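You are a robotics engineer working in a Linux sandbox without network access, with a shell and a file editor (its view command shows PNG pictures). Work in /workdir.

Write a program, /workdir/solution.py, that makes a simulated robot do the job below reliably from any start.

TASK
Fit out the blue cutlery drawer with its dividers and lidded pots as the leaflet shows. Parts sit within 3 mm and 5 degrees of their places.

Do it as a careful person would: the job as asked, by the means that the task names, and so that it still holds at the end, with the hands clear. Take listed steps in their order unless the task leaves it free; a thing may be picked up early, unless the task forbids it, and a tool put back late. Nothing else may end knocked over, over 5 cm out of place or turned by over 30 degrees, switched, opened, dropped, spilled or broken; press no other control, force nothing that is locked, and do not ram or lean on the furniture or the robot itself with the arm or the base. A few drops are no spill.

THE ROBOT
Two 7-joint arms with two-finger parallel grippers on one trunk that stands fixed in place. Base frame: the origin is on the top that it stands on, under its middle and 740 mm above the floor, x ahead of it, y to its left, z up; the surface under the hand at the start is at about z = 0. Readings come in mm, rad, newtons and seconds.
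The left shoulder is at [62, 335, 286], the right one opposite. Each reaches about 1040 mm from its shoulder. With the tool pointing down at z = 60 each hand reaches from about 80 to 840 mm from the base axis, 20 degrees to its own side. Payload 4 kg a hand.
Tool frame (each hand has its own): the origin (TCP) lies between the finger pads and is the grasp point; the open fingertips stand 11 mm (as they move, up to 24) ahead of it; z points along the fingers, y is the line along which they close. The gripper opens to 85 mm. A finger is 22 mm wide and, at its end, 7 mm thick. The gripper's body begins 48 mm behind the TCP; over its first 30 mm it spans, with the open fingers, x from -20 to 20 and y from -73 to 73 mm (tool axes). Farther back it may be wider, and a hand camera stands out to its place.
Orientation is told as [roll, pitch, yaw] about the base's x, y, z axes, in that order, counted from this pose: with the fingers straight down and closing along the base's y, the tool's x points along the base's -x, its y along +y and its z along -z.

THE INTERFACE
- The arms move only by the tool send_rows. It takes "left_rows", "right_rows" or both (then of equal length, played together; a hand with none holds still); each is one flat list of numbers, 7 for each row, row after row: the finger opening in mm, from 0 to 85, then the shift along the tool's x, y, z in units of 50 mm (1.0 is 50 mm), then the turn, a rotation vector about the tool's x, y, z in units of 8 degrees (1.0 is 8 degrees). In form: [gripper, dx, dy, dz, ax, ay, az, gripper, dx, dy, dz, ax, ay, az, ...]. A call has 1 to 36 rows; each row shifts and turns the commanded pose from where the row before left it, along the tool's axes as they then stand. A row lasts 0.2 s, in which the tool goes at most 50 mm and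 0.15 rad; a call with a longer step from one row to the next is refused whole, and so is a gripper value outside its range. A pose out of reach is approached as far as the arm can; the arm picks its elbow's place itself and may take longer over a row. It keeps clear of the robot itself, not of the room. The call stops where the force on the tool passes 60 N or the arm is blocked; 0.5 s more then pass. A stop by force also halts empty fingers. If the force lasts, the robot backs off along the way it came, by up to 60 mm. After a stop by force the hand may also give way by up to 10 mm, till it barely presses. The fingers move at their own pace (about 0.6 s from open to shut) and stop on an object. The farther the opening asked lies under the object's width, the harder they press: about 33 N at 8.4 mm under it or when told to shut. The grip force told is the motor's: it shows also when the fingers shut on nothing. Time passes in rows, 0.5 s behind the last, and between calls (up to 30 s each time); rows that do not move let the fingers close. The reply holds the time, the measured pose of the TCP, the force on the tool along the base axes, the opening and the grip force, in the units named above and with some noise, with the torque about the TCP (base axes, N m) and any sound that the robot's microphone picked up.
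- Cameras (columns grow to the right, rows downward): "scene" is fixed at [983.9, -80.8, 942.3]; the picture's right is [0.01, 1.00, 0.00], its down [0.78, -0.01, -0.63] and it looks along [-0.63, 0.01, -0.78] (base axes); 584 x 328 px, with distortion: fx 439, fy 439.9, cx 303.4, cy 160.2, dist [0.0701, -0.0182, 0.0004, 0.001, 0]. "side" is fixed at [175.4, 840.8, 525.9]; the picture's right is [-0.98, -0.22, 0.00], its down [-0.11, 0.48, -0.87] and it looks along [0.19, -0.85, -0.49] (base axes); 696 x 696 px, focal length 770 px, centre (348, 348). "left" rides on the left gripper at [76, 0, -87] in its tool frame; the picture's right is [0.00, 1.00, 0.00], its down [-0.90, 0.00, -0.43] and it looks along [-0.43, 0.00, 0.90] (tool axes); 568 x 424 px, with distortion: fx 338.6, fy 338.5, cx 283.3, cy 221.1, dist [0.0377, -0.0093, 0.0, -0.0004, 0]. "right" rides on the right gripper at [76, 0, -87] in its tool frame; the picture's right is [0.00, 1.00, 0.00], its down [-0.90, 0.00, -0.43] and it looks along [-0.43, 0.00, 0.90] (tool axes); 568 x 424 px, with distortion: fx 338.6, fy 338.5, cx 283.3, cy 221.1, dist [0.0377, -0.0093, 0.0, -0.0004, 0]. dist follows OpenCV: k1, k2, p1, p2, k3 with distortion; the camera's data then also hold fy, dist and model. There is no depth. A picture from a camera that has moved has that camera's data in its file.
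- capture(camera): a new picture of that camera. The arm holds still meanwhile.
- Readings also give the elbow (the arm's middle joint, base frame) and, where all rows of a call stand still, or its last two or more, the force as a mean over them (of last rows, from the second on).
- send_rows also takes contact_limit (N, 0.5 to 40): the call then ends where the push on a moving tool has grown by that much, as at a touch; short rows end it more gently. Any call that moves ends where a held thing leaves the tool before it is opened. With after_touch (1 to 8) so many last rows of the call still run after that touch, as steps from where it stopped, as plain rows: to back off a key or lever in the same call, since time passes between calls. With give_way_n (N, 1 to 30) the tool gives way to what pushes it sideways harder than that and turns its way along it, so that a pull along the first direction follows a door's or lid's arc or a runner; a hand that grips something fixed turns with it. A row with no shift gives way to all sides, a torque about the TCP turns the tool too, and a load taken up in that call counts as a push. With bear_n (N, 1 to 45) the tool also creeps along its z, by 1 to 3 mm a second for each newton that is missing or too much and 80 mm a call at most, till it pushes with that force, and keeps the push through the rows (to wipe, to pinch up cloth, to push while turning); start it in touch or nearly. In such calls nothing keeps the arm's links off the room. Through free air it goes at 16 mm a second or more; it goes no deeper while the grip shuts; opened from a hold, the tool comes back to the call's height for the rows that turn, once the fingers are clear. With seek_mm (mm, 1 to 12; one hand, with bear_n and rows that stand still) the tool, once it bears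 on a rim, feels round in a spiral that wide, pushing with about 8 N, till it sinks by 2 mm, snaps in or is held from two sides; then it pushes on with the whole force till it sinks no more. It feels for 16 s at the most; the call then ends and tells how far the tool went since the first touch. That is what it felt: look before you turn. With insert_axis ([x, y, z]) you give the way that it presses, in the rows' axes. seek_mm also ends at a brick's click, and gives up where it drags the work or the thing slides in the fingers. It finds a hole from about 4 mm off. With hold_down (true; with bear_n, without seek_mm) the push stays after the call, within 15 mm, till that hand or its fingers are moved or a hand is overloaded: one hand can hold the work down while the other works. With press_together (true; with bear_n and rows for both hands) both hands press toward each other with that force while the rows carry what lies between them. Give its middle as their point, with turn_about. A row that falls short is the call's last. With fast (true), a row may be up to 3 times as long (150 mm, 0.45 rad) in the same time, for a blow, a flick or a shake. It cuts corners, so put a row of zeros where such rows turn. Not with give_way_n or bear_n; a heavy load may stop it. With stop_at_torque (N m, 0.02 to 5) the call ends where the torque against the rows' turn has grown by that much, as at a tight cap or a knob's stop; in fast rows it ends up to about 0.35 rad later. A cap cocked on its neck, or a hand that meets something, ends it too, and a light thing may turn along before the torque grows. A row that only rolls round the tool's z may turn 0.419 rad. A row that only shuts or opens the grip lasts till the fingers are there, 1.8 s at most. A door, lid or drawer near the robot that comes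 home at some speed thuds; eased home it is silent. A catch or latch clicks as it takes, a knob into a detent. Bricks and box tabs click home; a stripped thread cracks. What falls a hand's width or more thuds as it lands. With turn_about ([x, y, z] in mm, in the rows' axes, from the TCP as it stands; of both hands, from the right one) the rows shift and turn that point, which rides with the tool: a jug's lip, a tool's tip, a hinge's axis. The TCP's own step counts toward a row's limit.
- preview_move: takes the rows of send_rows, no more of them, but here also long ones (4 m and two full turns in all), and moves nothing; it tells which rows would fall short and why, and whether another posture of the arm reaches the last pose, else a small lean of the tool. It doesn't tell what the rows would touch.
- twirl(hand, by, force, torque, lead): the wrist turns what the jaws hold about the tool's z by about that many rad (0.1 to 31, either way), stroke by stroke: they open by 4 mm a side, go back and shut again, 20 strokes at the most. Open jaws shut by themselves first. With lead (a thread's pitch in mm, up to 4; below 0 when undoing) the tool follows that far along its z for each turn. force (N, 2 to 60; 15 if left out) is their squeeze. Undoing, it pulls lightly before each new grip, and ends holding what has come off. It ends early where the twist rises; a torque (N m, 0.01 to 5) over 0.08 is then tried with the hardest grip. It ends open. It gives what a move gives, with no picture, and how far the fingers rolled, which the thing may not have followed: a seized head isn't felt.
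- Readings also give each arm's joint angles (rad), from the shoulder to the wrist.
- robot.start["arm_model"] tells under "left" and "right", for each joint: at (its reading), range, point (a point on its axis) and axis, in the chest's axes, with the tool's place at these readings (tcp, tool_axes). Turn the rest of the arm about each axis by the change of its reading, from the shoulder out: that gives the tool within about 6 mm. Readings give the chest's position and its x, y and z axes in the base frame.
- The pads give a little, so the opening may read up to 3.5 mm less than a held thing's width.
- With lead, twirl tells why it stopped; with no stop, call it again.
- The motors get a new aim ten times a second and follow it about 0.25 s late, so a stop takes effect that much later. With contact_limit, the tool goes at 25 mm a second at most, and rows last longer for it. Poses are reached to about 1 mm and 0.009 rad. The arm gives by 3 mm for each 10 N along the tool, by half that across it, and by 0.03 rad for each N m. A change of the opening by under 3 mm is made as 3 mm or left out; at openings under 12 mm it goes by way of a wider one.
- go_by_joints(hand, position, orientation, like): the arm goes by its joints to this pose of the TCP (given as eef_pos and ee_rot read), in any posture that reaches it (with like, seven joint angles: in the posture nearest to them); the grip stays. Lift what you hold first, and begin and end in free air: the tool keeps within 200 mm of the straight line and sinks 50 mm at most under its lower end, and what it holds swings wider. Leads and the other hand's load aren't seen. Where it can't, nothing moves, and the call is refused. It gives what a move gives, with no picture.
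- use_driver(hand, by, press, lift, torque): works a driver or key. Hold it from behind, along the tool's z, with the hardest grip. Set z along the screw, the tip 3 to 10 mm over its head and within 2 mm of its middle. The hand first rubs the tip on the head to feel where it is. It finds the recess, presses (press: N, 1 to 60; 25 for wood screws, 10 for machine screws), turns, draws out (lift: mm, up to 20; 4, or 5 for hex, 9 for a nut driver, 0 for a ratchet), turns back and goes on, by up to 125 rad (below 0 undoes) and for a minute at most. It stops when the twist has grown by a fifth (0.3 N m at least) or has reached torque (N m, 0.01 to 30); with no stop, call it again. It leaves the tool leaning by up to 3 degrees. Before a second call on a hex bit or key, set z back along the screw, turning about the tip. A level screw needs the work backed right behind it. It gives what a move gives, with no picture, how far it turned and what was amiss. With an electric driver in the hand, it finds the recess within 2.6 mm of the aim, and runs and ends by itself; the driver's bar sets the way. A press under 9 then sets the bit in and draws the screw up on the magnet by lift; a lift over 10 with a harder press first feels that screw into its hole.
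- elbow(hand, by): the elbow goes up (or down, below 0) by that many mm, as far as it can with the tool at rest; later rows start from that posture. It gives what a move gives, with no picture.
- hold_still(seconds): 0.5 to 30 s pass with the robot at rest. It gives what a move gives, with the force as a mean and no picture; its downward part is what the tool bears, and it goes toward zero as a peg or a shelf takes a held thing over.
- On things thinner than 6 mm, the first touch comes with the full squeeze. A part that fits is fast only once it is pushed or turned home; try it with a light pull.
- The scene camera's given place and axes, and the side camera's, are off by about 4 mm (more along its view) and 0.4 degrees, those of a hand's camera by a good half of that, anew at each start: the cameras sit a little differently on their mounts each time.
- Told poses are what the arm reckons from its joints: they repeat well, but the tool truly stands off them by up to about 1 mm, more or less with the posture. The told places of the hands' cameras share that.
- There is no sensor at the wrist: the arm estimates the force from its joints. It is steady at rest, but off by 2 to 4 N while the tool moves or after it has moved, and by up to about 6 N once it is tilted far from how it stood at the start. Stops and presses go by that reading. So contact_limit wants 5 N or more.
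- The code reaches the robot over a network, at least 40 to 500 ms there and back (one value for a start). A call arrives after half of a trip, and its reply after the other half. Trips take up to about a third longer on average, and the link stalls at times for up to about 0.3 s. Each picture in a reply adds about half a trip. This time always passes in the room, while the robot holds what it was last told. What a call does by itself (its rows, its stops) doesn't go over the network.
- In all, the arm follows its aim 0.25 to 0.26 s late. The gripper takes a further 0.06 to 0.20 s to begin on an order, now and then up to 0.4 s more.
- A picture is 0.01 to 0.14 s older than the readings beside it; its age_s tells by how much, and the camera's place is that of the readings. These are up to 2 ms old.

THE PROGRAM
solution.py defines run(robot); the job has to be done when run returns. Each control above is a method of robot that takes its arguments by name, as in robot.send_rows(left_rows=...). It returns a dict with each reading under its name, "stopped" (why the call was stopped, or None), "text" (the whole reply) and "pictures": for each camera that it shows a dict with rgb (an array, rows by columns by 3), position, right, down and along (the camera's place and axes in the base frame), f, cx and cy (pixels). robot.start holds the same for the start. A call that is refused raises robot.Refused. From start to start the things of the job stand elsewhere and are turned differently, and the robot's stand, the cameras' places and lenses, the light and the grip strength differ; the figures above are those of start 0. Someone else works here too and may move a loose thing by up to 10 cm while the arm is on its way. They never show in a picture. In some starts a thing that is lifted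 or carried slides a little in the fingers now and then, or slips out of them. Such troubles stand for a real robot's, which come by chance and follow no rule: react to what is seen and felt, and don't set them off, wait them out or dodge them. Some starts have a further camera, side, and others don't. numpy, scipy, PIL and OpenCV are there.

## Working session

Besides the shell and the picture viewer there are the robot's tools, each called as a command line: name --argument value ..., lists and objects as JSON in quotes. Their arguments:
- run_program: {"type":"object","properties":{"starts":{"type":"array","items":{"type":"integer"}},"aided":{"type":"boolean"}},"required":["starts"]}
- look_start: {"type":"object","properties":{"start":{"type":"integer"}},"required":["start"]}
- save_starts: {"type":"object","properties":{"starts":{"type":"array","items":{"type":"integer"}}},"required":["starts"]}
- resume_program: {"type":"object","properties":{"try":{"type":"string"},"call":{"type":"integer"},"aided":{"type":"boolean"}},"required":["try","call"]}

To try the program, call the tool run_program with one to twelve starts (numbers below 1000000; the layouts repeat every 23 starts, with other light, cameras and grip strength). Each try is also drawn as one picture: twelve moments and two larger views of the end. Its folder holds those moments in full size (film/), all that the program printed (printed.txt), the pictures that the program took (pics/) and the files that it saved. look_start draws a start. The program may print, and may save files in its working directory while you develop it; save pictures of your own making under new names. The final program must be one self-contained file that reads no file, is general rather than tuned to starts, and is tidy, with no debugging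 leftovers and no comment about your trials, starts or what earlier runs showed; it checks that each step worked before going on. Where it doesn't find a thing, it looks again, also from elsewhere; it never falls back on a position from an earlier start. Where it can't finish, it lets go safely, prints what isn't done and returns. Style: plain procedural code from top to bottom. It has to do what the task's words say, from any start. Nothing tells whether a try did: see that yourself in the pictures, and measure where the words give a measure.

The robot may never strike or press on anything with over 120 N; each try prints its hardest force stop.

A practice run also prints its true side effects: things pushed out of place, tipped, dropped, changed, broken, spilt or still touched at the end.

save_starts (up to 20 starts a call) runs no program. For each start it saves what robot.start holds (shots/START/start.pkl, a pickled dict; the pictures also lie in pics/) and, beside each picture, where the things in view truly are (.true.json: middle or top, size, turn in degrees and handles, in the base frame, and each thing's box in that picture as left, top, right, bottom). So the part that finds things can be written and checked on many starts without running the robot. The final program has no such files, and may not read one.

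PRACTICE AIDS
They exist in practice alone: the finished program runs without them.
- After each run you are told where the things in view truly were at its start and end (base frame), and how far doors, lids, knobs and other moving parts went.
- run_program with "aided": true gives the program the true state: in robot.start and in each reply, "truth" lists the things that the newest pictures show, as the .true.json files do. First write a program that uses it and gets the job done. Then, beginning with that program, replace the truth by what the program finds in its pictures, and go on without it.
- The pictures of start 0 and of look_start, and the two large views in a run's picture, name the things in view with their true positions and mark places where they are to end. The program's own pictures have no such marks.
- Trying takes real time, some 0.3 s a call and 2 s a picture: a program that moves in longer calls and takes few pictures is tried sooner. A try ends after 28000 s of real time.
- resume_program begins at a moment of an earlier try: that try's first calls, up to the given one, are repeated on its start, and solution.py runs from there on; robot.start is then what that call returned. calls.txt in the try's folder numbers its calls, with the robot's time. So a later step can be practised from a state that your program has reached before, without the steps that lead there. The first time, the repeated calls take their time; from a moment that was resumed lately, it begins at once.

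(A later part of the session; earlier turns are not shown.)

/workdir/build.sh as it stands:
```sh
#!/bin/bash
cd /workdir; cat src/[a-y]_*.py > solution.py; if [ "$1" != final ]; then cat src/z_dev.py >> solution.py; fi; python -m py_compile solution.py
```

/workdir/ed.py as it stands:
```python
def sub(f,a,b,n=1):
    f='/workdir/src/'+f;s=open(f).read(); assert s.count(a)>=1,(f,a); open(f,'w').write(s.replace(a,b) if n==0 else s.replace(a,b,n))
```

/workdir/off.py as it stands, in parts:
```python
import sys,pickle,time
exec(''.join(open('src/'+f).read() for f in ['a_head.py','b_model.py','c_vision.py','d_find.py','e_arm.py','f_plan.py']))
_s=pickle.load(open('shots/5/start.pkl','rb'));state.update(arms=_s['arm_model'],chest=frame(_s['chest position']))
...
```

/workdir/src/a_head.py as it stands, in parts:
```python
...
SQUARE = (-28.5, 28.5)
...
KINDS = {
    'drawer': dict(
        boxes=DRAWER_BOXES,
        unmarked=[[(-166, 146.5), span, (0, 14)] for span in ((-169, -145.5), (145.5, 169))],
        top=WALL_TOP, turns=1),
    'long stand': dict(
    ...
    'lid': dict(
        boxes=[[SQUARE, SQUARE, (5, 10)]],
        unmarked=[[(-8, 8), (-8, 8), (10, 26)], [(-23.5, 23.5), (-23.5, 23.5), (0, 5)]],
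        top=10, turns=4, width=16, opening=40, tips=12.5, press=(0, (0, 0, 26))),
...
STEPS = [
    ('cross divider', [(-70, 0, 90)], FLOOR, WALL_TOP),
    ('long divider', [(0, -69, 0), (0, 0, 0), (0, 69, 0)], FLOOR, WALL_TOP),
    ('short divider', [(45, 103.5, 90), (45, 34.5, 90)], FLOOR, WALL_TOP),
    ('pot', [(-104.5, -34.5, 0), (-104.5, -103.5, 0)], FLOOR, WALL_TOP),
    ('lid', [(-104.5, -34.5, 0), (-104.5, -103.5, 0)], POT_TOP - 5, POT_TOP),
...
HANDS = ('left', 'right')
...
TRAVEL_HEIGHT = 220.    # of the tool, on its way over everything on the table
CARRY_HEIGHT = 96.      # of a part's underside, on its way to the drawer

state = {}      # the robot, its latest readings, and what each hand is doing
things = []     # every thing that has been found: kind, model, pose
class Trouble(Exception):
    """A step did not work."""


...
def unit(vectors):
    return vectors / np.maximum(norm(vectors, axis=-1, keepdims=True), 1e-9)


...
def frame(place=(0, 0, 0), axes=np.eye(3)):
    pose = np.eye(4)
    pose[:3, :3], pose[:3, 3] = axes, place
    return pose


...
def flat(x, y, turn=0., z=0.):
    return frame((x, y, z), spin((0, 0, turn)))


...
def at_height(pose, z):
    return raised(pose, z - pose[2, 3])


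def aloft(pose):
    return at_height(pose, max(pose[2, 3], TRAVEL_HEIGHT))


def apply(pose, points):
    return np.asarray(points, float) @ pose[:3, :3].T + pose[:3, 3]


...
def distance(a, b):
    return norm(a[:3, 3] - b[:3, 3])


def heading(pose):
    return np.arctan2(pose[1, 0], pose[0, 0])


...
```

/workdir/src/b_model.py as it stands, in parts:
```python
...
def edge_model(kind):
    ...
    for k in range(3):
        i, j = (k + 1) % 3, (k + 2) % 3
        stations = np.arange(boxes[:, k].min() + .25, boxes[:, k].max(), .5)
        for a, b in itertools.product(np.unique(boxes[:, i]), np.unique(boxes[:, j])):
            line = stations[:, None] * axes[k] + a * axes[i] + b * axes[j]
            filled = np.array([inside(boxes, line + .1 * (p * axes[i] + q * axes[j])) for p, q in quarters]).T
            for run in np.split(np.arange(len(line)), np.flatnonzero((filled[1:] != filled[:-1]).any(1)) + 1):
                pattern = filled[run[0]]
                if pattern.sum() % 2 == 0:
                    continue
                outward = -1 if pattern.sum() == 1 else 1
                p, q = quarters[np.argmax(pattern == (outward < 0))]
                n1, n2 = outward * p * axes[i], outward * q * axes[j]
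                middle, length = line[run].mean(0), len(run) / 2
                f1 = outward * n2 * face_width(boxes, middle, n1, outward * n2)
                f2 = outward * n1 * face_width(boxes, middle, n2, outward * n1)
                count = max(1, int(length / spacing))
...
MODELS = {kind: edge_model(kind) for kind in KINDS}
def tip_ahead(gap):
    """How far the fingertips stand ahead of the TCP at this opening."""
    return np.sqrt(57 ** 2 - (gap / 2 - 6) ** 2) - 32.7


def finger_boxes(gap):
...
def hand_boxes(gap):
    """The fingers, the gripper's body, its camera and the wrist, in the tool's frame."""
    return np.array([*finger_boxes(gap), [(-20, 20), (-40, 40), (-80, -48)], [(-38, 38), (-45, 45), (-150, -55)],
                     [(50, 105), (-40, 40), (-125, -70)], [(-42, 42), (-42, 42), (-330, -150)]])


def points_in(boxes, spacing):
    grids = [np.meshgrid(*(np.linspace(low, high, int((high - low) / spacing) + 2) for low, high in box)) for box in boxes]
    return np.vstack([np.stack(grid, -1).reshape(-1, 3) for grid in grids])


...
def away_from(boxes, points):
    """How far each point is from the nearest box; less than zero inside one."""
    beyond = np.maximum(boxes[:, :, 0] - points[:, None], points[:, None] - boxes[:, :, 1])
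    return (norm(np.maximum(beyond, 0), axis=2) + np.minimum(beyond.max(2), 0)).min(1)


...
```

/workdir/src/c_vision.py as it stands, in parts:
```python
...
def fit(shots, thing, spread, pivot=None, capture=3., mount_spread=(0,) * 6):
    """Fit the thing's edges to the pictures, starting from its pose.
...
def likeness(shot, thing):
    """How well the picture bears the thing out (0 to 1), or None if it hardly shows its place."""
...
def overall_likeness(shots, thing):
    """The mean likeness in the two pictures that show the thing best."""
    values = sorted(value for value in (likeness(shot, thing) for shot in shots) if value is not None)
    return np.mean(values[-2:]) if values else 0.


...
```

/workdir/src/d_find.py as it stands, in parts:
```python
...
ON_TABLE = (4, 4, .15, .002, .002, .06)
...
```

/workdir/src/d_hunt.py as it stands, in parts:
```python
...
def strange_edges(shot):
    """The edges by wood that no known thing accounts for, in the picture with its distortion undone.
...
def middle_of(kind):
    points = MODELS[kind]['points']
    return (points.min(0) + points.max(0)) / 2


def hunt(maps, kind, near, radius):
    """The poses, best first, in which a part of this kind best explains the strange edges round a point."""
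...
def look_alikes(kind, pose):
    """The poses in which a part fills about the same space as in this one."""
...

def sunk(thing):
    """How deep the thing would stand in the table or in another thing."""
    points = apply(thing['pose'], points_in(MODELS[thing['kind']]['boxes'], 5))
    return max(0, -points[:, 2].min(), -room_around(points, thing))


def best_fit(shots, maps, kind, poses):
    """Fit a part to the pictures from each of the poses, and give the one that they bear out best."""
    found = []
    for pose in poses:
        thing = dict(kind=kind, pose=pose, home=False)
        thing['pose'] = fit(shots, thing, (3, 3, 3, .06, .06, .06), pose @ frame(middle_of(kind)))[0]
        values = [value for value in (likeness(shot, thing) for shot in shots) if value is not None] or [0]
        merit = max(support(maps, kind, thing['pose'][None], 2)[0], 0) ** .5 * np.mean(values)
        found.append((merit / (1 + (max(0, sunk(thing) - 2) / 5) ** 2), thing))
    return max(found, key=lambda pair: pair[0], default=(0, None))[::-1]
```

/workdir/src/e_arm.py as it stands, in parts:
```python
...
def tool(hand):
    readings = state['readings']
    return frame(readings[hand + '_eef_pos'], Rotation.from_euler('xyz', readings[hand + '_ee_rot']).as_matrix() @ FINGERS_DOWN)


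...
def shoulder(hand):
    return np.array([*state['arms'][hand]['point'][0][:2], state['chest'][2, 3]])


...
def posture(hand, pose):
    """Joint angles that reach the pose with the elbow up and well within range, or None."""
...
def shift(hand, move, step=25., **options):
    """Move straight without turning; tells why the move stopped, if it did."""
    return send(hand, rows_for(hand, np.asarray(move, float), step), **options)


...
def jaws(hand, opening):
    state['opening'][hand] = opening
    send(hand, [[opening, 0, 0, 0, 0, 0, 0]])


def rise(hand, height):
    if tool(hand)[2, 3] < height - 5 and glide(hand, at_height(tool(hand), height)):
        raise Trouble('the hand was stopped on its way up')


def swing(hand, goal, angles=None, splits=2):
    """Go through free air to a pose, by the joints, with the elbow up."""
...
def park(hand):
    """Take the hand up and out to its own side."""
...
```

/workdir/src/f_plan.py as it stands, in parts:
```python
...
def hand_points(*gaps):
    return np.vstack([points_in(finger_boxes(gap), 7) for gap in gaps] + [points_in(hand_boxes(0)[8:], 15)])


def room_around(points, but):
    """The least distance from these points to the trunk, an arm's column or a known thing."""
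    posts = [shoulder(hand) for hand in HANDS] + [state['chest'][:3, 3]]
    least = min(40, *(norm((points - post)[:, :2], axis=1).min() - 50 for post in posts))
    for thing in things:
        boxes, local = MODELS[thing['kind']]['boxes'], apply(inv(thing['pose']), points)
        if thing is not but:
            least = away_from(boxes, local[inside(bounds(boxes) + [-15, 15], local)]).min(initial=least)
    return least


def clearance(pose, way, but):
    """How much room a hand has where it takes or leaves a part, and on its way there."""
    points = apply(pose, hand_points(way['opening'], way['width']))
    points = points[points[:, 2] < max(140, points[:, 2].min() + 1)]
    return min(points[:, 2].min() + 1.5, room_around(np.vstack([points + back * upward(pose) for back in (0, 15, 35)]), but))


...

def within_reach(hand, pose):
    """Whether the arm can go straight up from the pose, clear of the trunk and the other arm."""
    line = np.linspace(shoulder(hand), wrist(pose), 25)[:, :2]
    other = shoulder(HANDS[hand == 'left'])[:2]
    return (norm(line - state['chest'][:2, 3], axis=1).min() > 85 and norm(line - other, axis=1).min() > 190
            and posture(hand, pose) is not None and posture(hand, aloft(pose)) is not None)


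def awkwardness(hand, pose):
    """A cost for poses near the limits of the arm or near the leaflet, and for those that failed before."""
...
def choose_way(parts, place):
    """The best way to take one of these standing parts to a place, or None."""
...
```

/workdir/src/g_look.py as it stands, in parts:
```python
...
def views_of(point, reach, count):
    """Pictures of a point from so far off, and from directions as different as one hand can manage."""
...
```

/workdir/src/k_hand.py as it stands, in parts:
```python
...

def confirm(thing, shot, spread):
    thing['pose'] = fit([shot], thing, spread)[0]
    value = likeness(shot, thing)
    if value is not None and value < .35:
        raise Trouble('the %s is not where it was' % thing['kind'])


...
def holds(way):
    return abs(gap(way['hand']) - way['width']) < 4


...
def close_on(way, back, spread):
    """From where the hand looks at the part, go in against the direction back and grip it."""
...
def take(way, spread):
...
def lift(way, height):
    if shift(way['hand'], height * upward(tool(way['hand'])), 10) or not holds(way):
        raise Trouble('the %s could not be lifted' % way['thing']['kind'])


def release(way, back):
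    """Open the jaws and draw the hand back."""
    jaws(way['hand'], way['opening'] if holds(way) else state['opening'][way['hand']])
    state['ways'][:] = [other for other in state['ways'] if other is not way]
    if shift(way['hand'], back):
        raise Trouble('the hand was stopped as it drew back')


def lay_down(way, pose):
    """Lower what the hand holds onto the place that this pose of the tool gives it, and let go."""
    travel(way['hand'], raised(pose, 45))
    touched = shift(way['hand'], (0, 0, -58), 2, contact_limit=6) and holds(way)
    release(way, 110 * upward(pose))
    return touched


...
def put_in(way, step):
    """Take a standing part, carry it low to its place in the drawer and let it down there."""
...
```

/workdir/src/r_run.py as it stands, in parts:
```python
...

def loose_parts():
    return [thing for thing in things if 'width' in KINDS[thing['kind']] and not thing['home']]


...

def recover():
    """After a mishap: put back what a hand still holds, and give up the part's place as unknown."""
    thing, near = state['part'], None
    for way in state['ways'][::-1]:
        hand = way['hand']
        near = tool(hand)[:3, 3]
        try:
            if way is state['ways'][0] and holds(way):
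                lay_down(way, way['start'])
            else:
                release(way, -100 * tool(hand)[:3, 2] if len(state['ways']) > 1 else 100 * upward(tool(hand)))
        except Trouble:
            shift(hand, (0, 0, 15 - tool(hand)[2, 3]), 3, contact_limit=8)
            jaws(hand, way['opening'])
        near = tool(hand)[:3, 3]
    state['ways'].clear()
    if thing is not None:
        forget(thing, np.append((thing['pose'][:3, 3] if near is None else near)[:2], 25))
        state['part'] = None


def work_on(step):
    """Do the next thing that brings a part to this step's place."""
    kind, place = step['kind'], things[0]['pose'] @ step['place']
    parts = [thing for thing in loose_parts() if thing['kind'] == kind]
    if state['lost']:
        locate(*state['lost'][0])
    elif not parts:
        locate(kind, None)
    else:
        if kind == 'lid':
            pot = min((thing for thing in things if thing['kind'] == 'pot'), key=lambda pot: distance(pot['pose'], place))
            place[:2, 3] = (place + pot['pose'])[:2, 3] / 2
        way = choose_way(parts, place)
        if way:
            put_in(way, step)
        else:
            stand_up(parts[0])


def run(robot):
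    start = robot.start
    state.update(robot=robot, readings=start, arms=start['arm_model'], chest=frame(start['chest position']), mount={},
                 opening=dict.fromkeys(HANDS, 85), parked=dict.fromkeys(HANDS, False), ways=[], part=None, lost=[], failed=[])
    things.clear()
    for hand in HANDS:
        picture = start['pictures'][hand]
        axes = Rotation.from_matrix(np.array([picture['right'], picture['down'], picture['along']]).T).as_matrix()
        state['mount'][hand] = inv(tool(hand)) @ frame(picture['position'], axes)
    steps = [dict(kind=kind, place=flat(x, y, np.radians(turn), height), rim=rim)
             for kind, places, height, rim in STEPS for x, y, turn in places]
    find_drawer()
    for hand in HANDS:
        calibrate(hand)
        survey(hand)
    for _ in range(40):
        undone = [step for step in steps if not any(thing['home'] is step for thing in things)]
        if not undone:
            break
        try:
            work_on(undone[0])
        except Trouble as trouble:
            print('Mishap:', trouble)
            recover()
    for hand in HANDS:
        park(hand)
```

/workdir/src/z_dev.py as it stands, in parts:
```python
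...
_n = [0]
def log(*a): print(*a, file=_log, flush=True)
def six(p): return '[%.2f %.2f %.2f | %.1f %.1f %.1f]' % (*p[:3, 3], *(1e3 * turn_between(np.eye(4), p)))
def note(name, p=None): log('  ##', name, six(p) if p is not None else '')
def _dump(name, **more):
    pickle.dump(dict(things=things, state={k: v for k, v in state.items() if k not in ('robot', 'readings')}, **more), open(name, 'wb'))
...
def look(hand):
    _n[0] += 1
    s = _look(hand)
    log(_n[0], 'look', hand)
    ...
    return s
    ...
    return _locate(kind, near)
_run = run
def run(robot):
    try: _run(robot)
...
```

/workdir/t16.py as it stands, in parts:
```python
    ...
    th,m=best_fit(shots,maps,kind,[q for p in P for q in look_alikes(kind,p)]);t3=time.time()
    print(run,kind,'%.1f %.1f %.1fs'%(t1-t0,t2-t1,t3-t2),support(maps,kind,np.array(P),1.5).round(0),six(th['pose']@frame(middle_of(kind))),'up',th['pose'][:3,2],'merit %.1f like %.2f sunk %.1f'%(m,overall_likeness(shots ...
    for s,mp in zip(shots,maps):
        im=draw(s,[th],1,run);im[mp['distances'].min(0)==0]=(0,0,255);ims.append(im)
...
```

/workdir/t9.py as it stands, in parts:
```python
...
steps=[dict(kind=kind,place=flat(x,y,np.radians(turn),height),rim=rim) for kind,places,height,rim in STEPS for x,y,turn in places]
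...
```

View /workdir/pics/a.png

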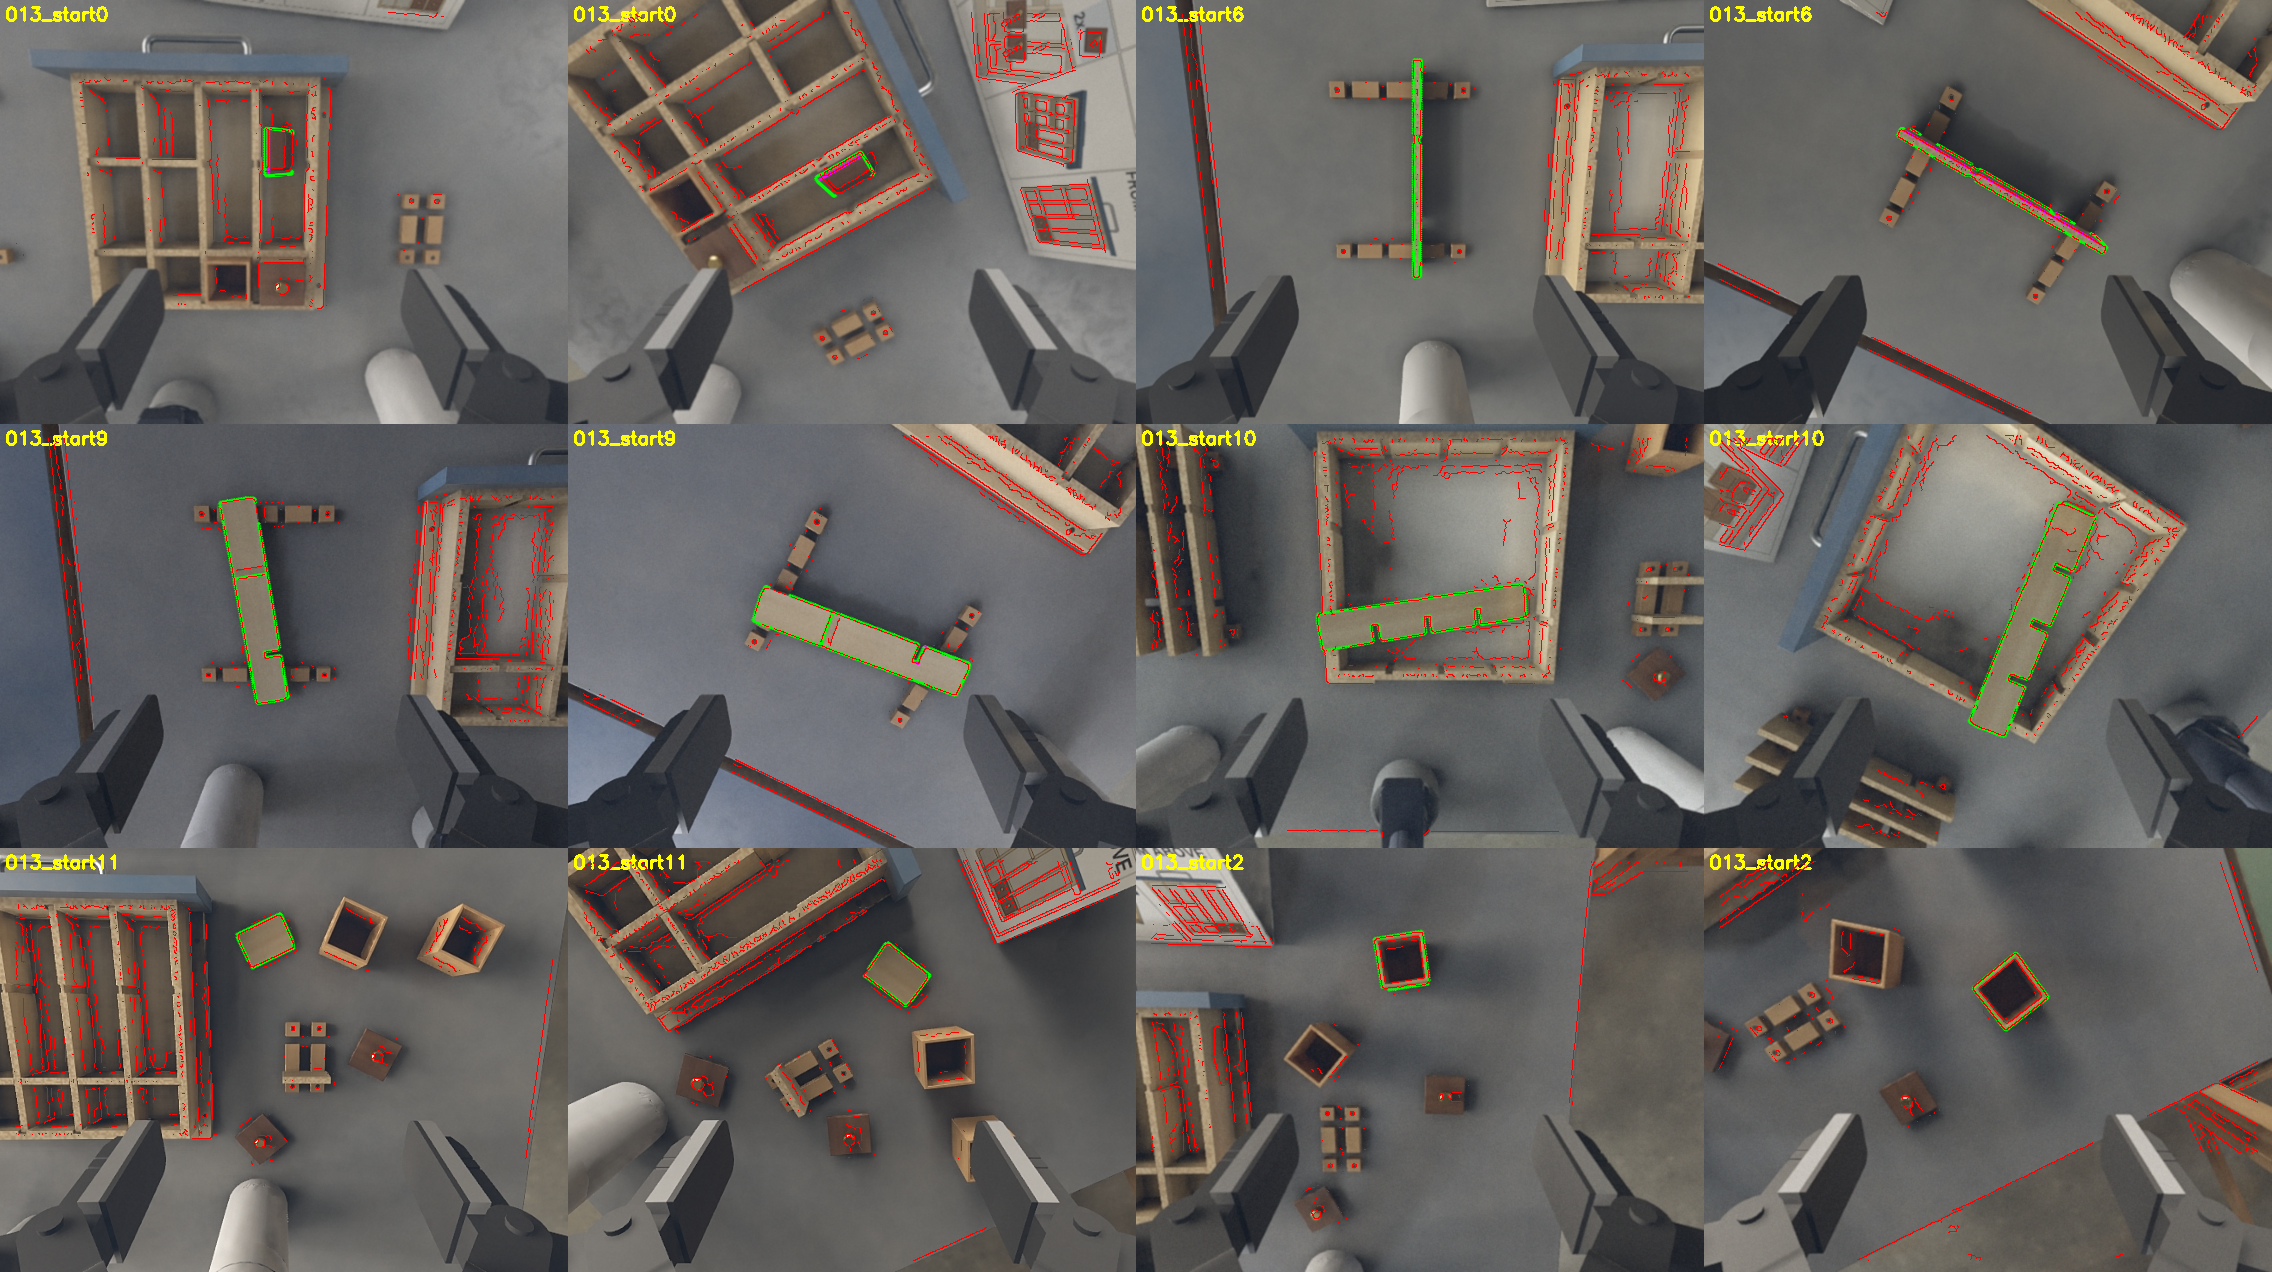

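```bash
cd /workdir; python - <<'E'
from ed import sub
sub('b_model.py',"if pattern.sum() % 2 == 0:","if pattern.sum() not in ((1, 3) if kind == 'drawer' else (1,)):")
sub('a_head.py',"""        boxes=[[SQUARE, SQUARE, (5, 10)]],
        unmarked=[[(-8, 8), (-8, 8), (10, 26)], [(-23.5, 23.5), (-23.5, 23.5), (0, 5)]],""","""        boxes=[[SQUARE, SQUARE, (5, 10)], [(-23.5, 23.5), (-23.5, 23.5), (3, 5)], [(-21, 21), (-21, 21), (0, 3)]],
        unmarked=[[(-8, 8), (-8, 8), (10, 26)]],""")
sub('f_plan.py',"least = min(40, ","least = min(30, ")
sub('f_plan.py',"+ [-15, 15], local)]","+ [-least - 1, least + 1], local)]")
sub('f_plan.py',"        if thing is not but:\n","        if thing is not but and least > -10:\n")
sub('f_plan.py',"[-least - 1, least + 1]","[-abs(least), abs(least)]")
sub('d_hunt.py','''def sunk(thing):
    """How deep the thing would stand in the table or in another thing."""
    points = apply(thing['pose'], points_in(MODELS[thing['kind']]['boxes'], 5))
    return max(0, -points[:, 2].min(), -room_around(points, thing))
''','''def room_of(thing):
    """How far the thing is from the table or the nearest other thing; less than zero if it is in one."""
    points = apply(thing['pose'], points_in(MODELS[thing['kind']]['boxes'], 4))
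    return min(points[:, 2].min(), room_around(points, thing))
''')
sub('d_hunt.py',"""        found.append((merit / (1 + (max(0, sunk(thing) - 2) / 5) ** 2), thing))
    return max(found, key=lambda pair: pair[0], default=(0, None))[::-1]
""","""        merit /= 1 + (max(0, abs(room_of(thing)) - 2) / 8) ** 2
        found.append((merit * (1.1 if thing['pose'][2, 2] > .9 else 1), thing))
    return max(found, key=lambda pair: pair[0], default=(0, None))[1]
""")
sub('k_hand.py',"""def confirm(thing, shot, spread):
    thing['pose'] = fit([shot], thing, spread)[0]
""","""def confirm(thing, shot, spread, capture=3):
    thing['pose'] = fit([shot], thing, spread, thing['pose'] @ frame(middle_of(thing['kind'])), capture)[0]
""")
sub('a_head.py',"CARRY_HEIGHT = 96.      # of a part's underside, on its way to the drawer\n","CARRY_HEIGHT = 96.      # of a part's underside, on its way to the drawer\nTURNING_HEIGHT = 280.   # of the tool, where a fallen part is turned upright\n")
sub('f_plan.py',"""def within_reach(hand, pose):""","def within_reach(hand, pose, height=TRAVEL_HEIGHT):")
sub('f_plan.py',"posture(hand, aloft(pose)) is not None)","posture(hand, aloft(pose, height)) is not None)")
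sub('a_head.py',"""def aloft(pose):
    return at_height(pose, max(pose[2, 3], TRAVEL_HEIGHT))""","""def aloft(pose, height=TRAVEL_HEIGHT):
    return at_height(pose, max(pose[2, 3], height))""")
E
cat > src/m_rescue.py <<'E'
# ------------------------------------------------------------------ standing a fallen part up again

def loose_parts():
    return [thing for thing in things if 'width' in KINDS[thing['kind']] and not thing['home']]


def stands(thing):
    return thing['pose'][2, 2] > .998 and abs(thing['pose'][2, 3]) < 3


def centre_of(thing):
    return apply(thing['pose'], middle_of(thing['kind']))


def forget(thing, near):
    """Give up a part's place as unknown."""
    things[:] = [other for other in things if other is not thing]
    state['lost'].append((thing['kind'], near))


def check_others(shots, but):
    """Forget the loose parts and lids that the pictures show to be gone from their places."""
    for thing in [other for other in things if other['home'] and other['kind'] == 'lid'] + loose_parts():
        if thing is not but and sum(likeness(shot, thing) is not None for shot in shots) > 1:
            known = thing['pose']
            thing['pose'] = fit(shots, thing, (2, 2, 1, .01, .01, .03))[0]
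            gone, thing['pose'] = overall_likeness(shots, thing) < .5, known
            if gone:
                forget(thing, centre_of(thing))


def locate(kind, near):
    """Look for a part, first round the point where it was last, then over the whole table."""
    spots = [np.array([x, y, 25.]) for x in (200, 430) for y in (-540, -300, -50, 200, 430)]
    long = kind in ('cross divider', 'long divider')
    for spot in [near] + sorted(spots, key=lambda spot: norm(spot - near)):
        far = views_of(spot, 400, 4)
        maps = [strange_edges(shot) for shot in far]
        thing = best_fit(far, maps, kind, [twin for pose in hunt(maps, kind, spot, 240) for twin in look_alikes(kind, pose)])
        note('far %.2f' % (overall_likeness(far, thing) if thing else -1), thing and thing['pose'])
        if thing is None or overall_likeness(far, thing) < .45:
            continue
        close = views_of(centre_of(thing), 290 if long else 210, 4)
        maps = [strange_edges(shot) for shot in close]
        poses = [thing['pose']] + hunt(maps, kind, centre_of(thing), 160 if long else 70)
        thing = best_fit(close + far, maps, kind, [twin for pose in poses for twin in look_alikes(kind, pose)])
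        note('close %.2f room %.1f' % (overall_likeness(close, thing), room_of(thing)), thing['pose'])
        if overall_likeness(close, thing) > .55 and abs(room_of(thing)) < 7:
            if stands(thing):
                thing['pose'] = flat(*thing['pose'][:2, 3], heading(thing['pose']))
            things.append(thing)
            check_others(far, thing)
            return
    raise Stuck('a %s is nowhere in sight' % kind)


@functools.cache
def pinches(kind):
    """Grips from all sides that close on two opposite faces, each with a cost for how insecure it is."""
    solid, middle, ways = points_in(MODELS[kind]['boxes'], 2), middle_of(kind), []
    for k, side, angle in itertools.product(range(3), (1, -1), np.radians(range(0, 360, 15))):
        across = side * np.eye(3)[k]
        along = np.cos(angle) * np.eye(3)[k - 1] + np.sin(angle) * np.eye(3)[k - 2]
        axes = np.array([np.cross(across, along), across, along]).T
        local = (solid - middle) @ axes
        step = 20 if np.ptp(local[:, 0]) > 100 else 10
        for station in step * np.arange(-6, 7):
            strip = local[np.abs(local[:, 0] - station) < 11]
            for bite in (7, 10, 14, 20, 28) if len(strip) else ():
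                tips = strip[:, 2].min() + bite
                between = strip[strip[:, 2] < tips]
                faces = between[:, 1].min(), between[:, 1].max()
                cells = [{*map(tuple, between[np.abs(between[:, 1] - face) < .3][:, ::2] // 3)} for face in faces]
                touched, width = 3 * np.array(list(cells[0] & cells[1])), faces[1] - faces[0]
                if len(touched) < 9 or not 4 < width < 70:
                    continue
                tcp = np.array([station, np.mean(faces), tips - tip_ahead(width)])
                if away_from(np.delete(hand_boxes(width), (0, 1, 4, 5), 0), local[::23] - tcp).min() > 2:
                    cost = 100 / len(touched) + norm(touched.mean(0)) / 12 + 6 * abs(np.sin(2 * angle))
                    ways.append(dict(grip=frame(middle + axes @ tcp, axes), width=width, cost=cost))
    return sorted(ways, key=lambda way: way['cost'])


def ways_to_pick(thing):
    """The ways in which a hand can get at a part as it lies, best first."""
    ways = []
    for pinch in pinches(thing['kind']):
        pose = thing['pose'] @ pinch['grip']
        if pose[2, 2] < -.6 and abs(pose[2, 1]) < .75:
            ways += [dict(pinch, thing=thing, hand=hand, cost=pinch['cost'] + 25 * (1 + pose[2, 2]) + awkwardness(hand, pose))
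                     for hand in HANDS]
    found = []
    for way in sorted((way for way in ways if way['cost'] < np.inf), key=lambda way: way['cost']):
        pose = thing['pose'] @ way['grip']
        if len(found) >= 40:
            break
        for spare in (20, 12, 7):
            way = dict(way, opening=min(85, way['width'] + spare))
            room = clearance(pose, way, thing)
            if room > .7 and within_reach(way['hand'], pose):
                found.append(dict(way, cost=way['cost'] + 60 / spare + 2 * max(0, 4 - room)))
    return sorted(found, key=lambda way: way['cost'])


def can_stand(way, slant):
    """Whether the hand is clear of the table, and leans no more than so far, when the part is upright."""
    grip = way['grip']
    return grip[2, 2] < -np.cos(slant) and apply(grip, hand_points(way['opening'], way['width']))[:, 2].min() > 4


def free_spot(way, place):
    """A pose on the bare table where the hand can stand the part, to take it from there to its place."""
    thing, hand, spots = way['thing'], way['hand'], []
    for x, y, turn in itertools.product(range(-90, 121, 30), (225, -225, -265, -305, -345, -385, -425), range(0, 360, 30)):
        spot = things[0]['pose'] @ flat(x, y, np.radians(turn))
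        spots.append((awkwardness(hand, spot @ way['grip']) + distance(spot, place) / 100 + (turn % 90 > 0), spot))
    points, lying = points_in(MODELS[thing['kind']]['boxes'], 12), thing['pose']
    for cost, spot in sorted(spots, key=lambda pair: pair[0]):
        if (cost < np.inf and room_around(apply(spot, points), thing) > 25
                and within_reach(hand, spot @ way['grip'], TURNING_HEIGHT) and clearance(spot @ way['grip'], way, thing) > 5):
            thing['pose'] = spot
            onward, thing['pose'] = choose_way([thing], place), lying
            if onward:
                return spot
    return None


def meeting_place(giver, taker):
    """A pose in the air at which both hands can hold the part, each coming from its own side; or None."""
    a, b, side = giver['grip'][:3, 2], taker['grip'][:3, 2], np.sign(shoulder(giver['hand'])[1])
    apart = unit(a - b)
    onward = unit(a + b) if norm(a + b) > .1 else unit(np.cross(apart, giver['grip'][:3, 1]))
    between = (giver['grip'] + taker['grip'])[:3, 3] / 2
    points = points_in(MODELS[giver['thing']['kind']]['boxes'], 30)
    for tilt, x in itertools.product(np.radians((0, 25, -20, 50, 75, 100, -60)), (370, 420, 320)):
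        inward, ahead = np.array([0, -side, 0]), np.array([np.sin(tilt), 0, -np.cos(tilt)])
        axes = np.array([inward, ahead, np.cross(inward, ahead)]).T @ np.array([apart, onward, np.cross(apart, onward)])
        pose = frame((x, 0, TURNING_HEIGHT) - axes @ between, axes)
        if apply(pose, points)[:, 2].min() > 150 and all(
                posture(way['hand'], pose @ way['grip'] @ frame((0, 0, -back))) is not None
                for way in (giver, taker) for back in (0, 140)):
            return pose
    return None


def plan_rescue(thing, place):
    """How to stand a part on the table: the way to pick it up, the way in which the other hand
    takes it over (or None), the pose in which that happens, and the spot."""
    takers = [dict(pinch, thing=thing, opening=min(85, pinch['width'] + 22)) for pinch in pinches(thing['kind'])]
    takers = [way for way in takers if can_stand(way, .6)][:150]
    for giver in ways_to_pick(thing):
        spot = free_spot(giver, place) if can_stand(giver, .65) else None
        if spot is not None:
            return giver, None, None, spot
        points = apply(giver['grip'], hand_points(giver['opening'], giver['width']))
        for taker in takers:
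            taker['hand'] = HANDS[giver['hand'] == 'left']
            boxes = np.vstack([hand_boxes(taker['opening']), finger_boxes(taker['width'])])
            if giver['grip'][:3, 2] @ taker['grip'][:3, 2] < .3 and away_from(boxes, apply(inv(taker['grip']), points)).min() > 14:
                meeting = meeting_place(giver, taker)
                spot = None if meeting is None else free_spot(taker, place)
                if spot is not None:
                    return giver, taker, meeting, spot
    return None


def hand_over(giver, taker, meeting):
    thing, hand = giver['thing'], taker['hand']
    swing(giver['hand'], meeting @ inv(giver['held']))
    thing['pose'] = tool(giver['hand']) @ giver['held']
    pose = thing['pose'] @ taker['grip']
    state['parked'][hand] = False
    jaws(hand, taker['opening'])
    swing(hand, pose @ frame((0, 0, -130)))
    if shift(hand, 40 * pose[:3, 2]) or not holds(giver):
        raise Trouble('the %s was lost on its way to the other hand' % thing['kind'])
    close_on(taker, -pose[:3, 2], (2, 2, 2, .02, .02, .02))
    release(giver, -130 * tool(giver['hand'])[:3, 2])
    park(giver['hand'])


def stand_up(thing, place):
    """Pick a part up as it lies and stand it on the bare table; tell whether there was a way to."""
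    plan = plan_rescue(thing, place)
    if plan is None:
        return False
    way, taker, meeting, spot = plan
    take(way, (1.5, 1.5, 1.5, .015, .015, .015))
    lift(way, 60)
    rise(way['hand'], TURNING_HEIGHT)
    if taker:
        hand_over(way, taker, meeting)
        way = taker
    way['start'] = spot @ inv(way['held'])
    swing(way['hand'], aloft(way['start'], TURNING_HEIGHT))
    if not lay_down(way, way['start']):
        raise Trouble('the %s was not set down' % thing['kind'])
    thing['pose'] = spot
    confirm(thing, look(way['hand']), ON_TABLE, 7)
    state['part'] = None
    return True


E
python - <<'E'
from ed import sub
s=open('src/r_run.py').read()
a=s.index('def loose_parts');b=s.index('def recover')
sub('r_run.py',s[a:b],'')
s=open('src/r_run.py').read()
a=s.index('def work_on');b=s.index('def run(')
sub('r_run.py',s[a:b],'''def place_for(step):
    """The pose that a step asks for; a lid's is drawn halfway to where its pot truly stands."""
    place = things[0]['pose'] @ step['place']
    for thing in things:
        if step['kind'] == 'lid' and thing['kind'] == 'pot' and distance(at_height(thing['pose'], place[2, 3]), place) < 5:
            place[:2, 3] = (place + thing['pose'])[:2, 3] / 2
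    return place


def work_on(undone):
    """Do the next thing that brings a part to the place of the first of these steps."""
    def to_table(thing):
        return stand_up(thing, place_for(next(step for step in undone if step['kind'] == thing['kind'])))

    kind = undone[0]['kind']
    fallen = [thing for thing in loose_parts() if not stands(thing)]
    parts = [thing for thing in loose_parts() if thing['kind'] == kind]
    if state['lost']:
        locate(*state['lost'][0])
        state['lost'].pop(0)
    elif not parts:
        locate(kind, apply(things[0]['pose'], (0, 330 if kind in ('cross divider', 'long divider') else -330, 25)))
    elif not fallen and (way := choose_way(parts, place_for(undone[0]))):
        put_in(way, undone[0])
    else:
        wanted = (fallen + parts)[0]
        nearest = sorted(loose_parts(), key=lambda thing: distance(thing['pose'], wanted['pose']))
        if not any(to_table(thing) for thing in nearest[:3] if distance(thing['pose'], wanted['pose']) < 130):
            raise Stuck('no hand can get at a %s' % wanted['kind'])


''')
sub('r_run.py',"work_on(undone[0])","work_on(undone)")
sub('a_head.py','''    """A step did not work."""
''','''    """A step did not work, and is to be begun anew."""


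class Stuck(Exception):
    """The job can't go on."""
''')
sub('z_dev.py',"_run = run\n","""_plan = plan_rescue
def plan_rescue(thing, place):
    t0 = time.time(); _dump('at%03d.pkl' % _n[0]); r = _plan(thing, place)
    log('==== plan %.1fs' % (time.time() - t0), thing['kind'], 'call', _n[0], r and [w and (w['hand'], w['grip'][:3, 3], w['grip'][:3, 2], w['grip'][:3, 1], 'w %.0f o %.0f c %.1f' % (w['width'], w['opening'], w['cost'])) for w in r[:2]], r and r[2] is not None and six(r[2]), r and six(r[3]))
    return r
_run = run
""")
E
sed -i "s/th,m=best_fit(shots,maps,kind,\(.*\));t3/m=0;th=best_fit(shots,maps,kind,\1);t3/; s/sunk(th)/room_of(th)/" t16.py
cat >> t16.py <<'E'
E
python - <<'E'
s=open('/workdir/t16.py').read()
s=s.replace("    for s,mp in zip","""    things.append(th);t0=time.time();n=len(pinches(kind));t1=time.time();pl=[things[0]['pose']@flat(*p[0][:2],np.radians(p[0][2]),h) for k,p,h,_ in STEPS if k==kind][0];r=plan_rescue(th,pl)
    print('   plan',n,'%.1f %.1fs'%(t1-t0,time.time()-t1),r and [w and (w['hand'], w['grip'][:3, 3], w['grip'][:3, 2], w['grip'][:3, 1], 'w %.0f o %.0f c %.1f' % (w['width'], w['opening'], w['cost'])) for w in r[:2]], r and r[2] is not None and six(r[2]), r and six(r[3]))
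    for s,mp in zip""")
open('/workdir/t16.py','w').write(s)
E
./build.sh; python t16.py; python t9.py | sed -n '20,22p'
```

```text
Still running in the background as job /tmp/bash_jobs.1000/5f4b6727d9e5 (pid 4626).
```

```bash
J=/tmp/bash_jobs.1000/5f4b6727d9e5; cat $J/rc 2>/dev/null; kill -- -$(cat $J/pid) 2>/dev/null; tail -50 $J/stdout; tail -20 $J/stderr; cd /workdir; ls; wc -l src/*; nproc
```

```text
__pycache__
ba.py
base.py
build.sh
cam.py
dev_survey.py
ed.py
kin.py
lay.py
lf.py
mon.py
off.py
ov.py
pics
plan.py
rect.py
runs
sh.py
shots
solution.py
src
src_v1
start0
sv.py
t1.py
t10.py
t11.py
t12.py
t13.py
t14.py
t15.py
t16.py
t2.py
t3.py
t4.py
t5.py
t6.py
t7.py
t8.py
t8b.py
t9.py
vis.py
  165 src/a_head.py
  107 src/b_model.py
  208 src/c_vision.py
   31 src/d_find.py
  151 src/d_hunt.py
  177 src/e_arm.py
   89 src/f_plan.py
   71 src/g_look.py
  158 src/k_hand.py
  203 src/m_rescue.py
   80 src/r_run.py
   66 src/z_dev.py
 1506 total
2
```

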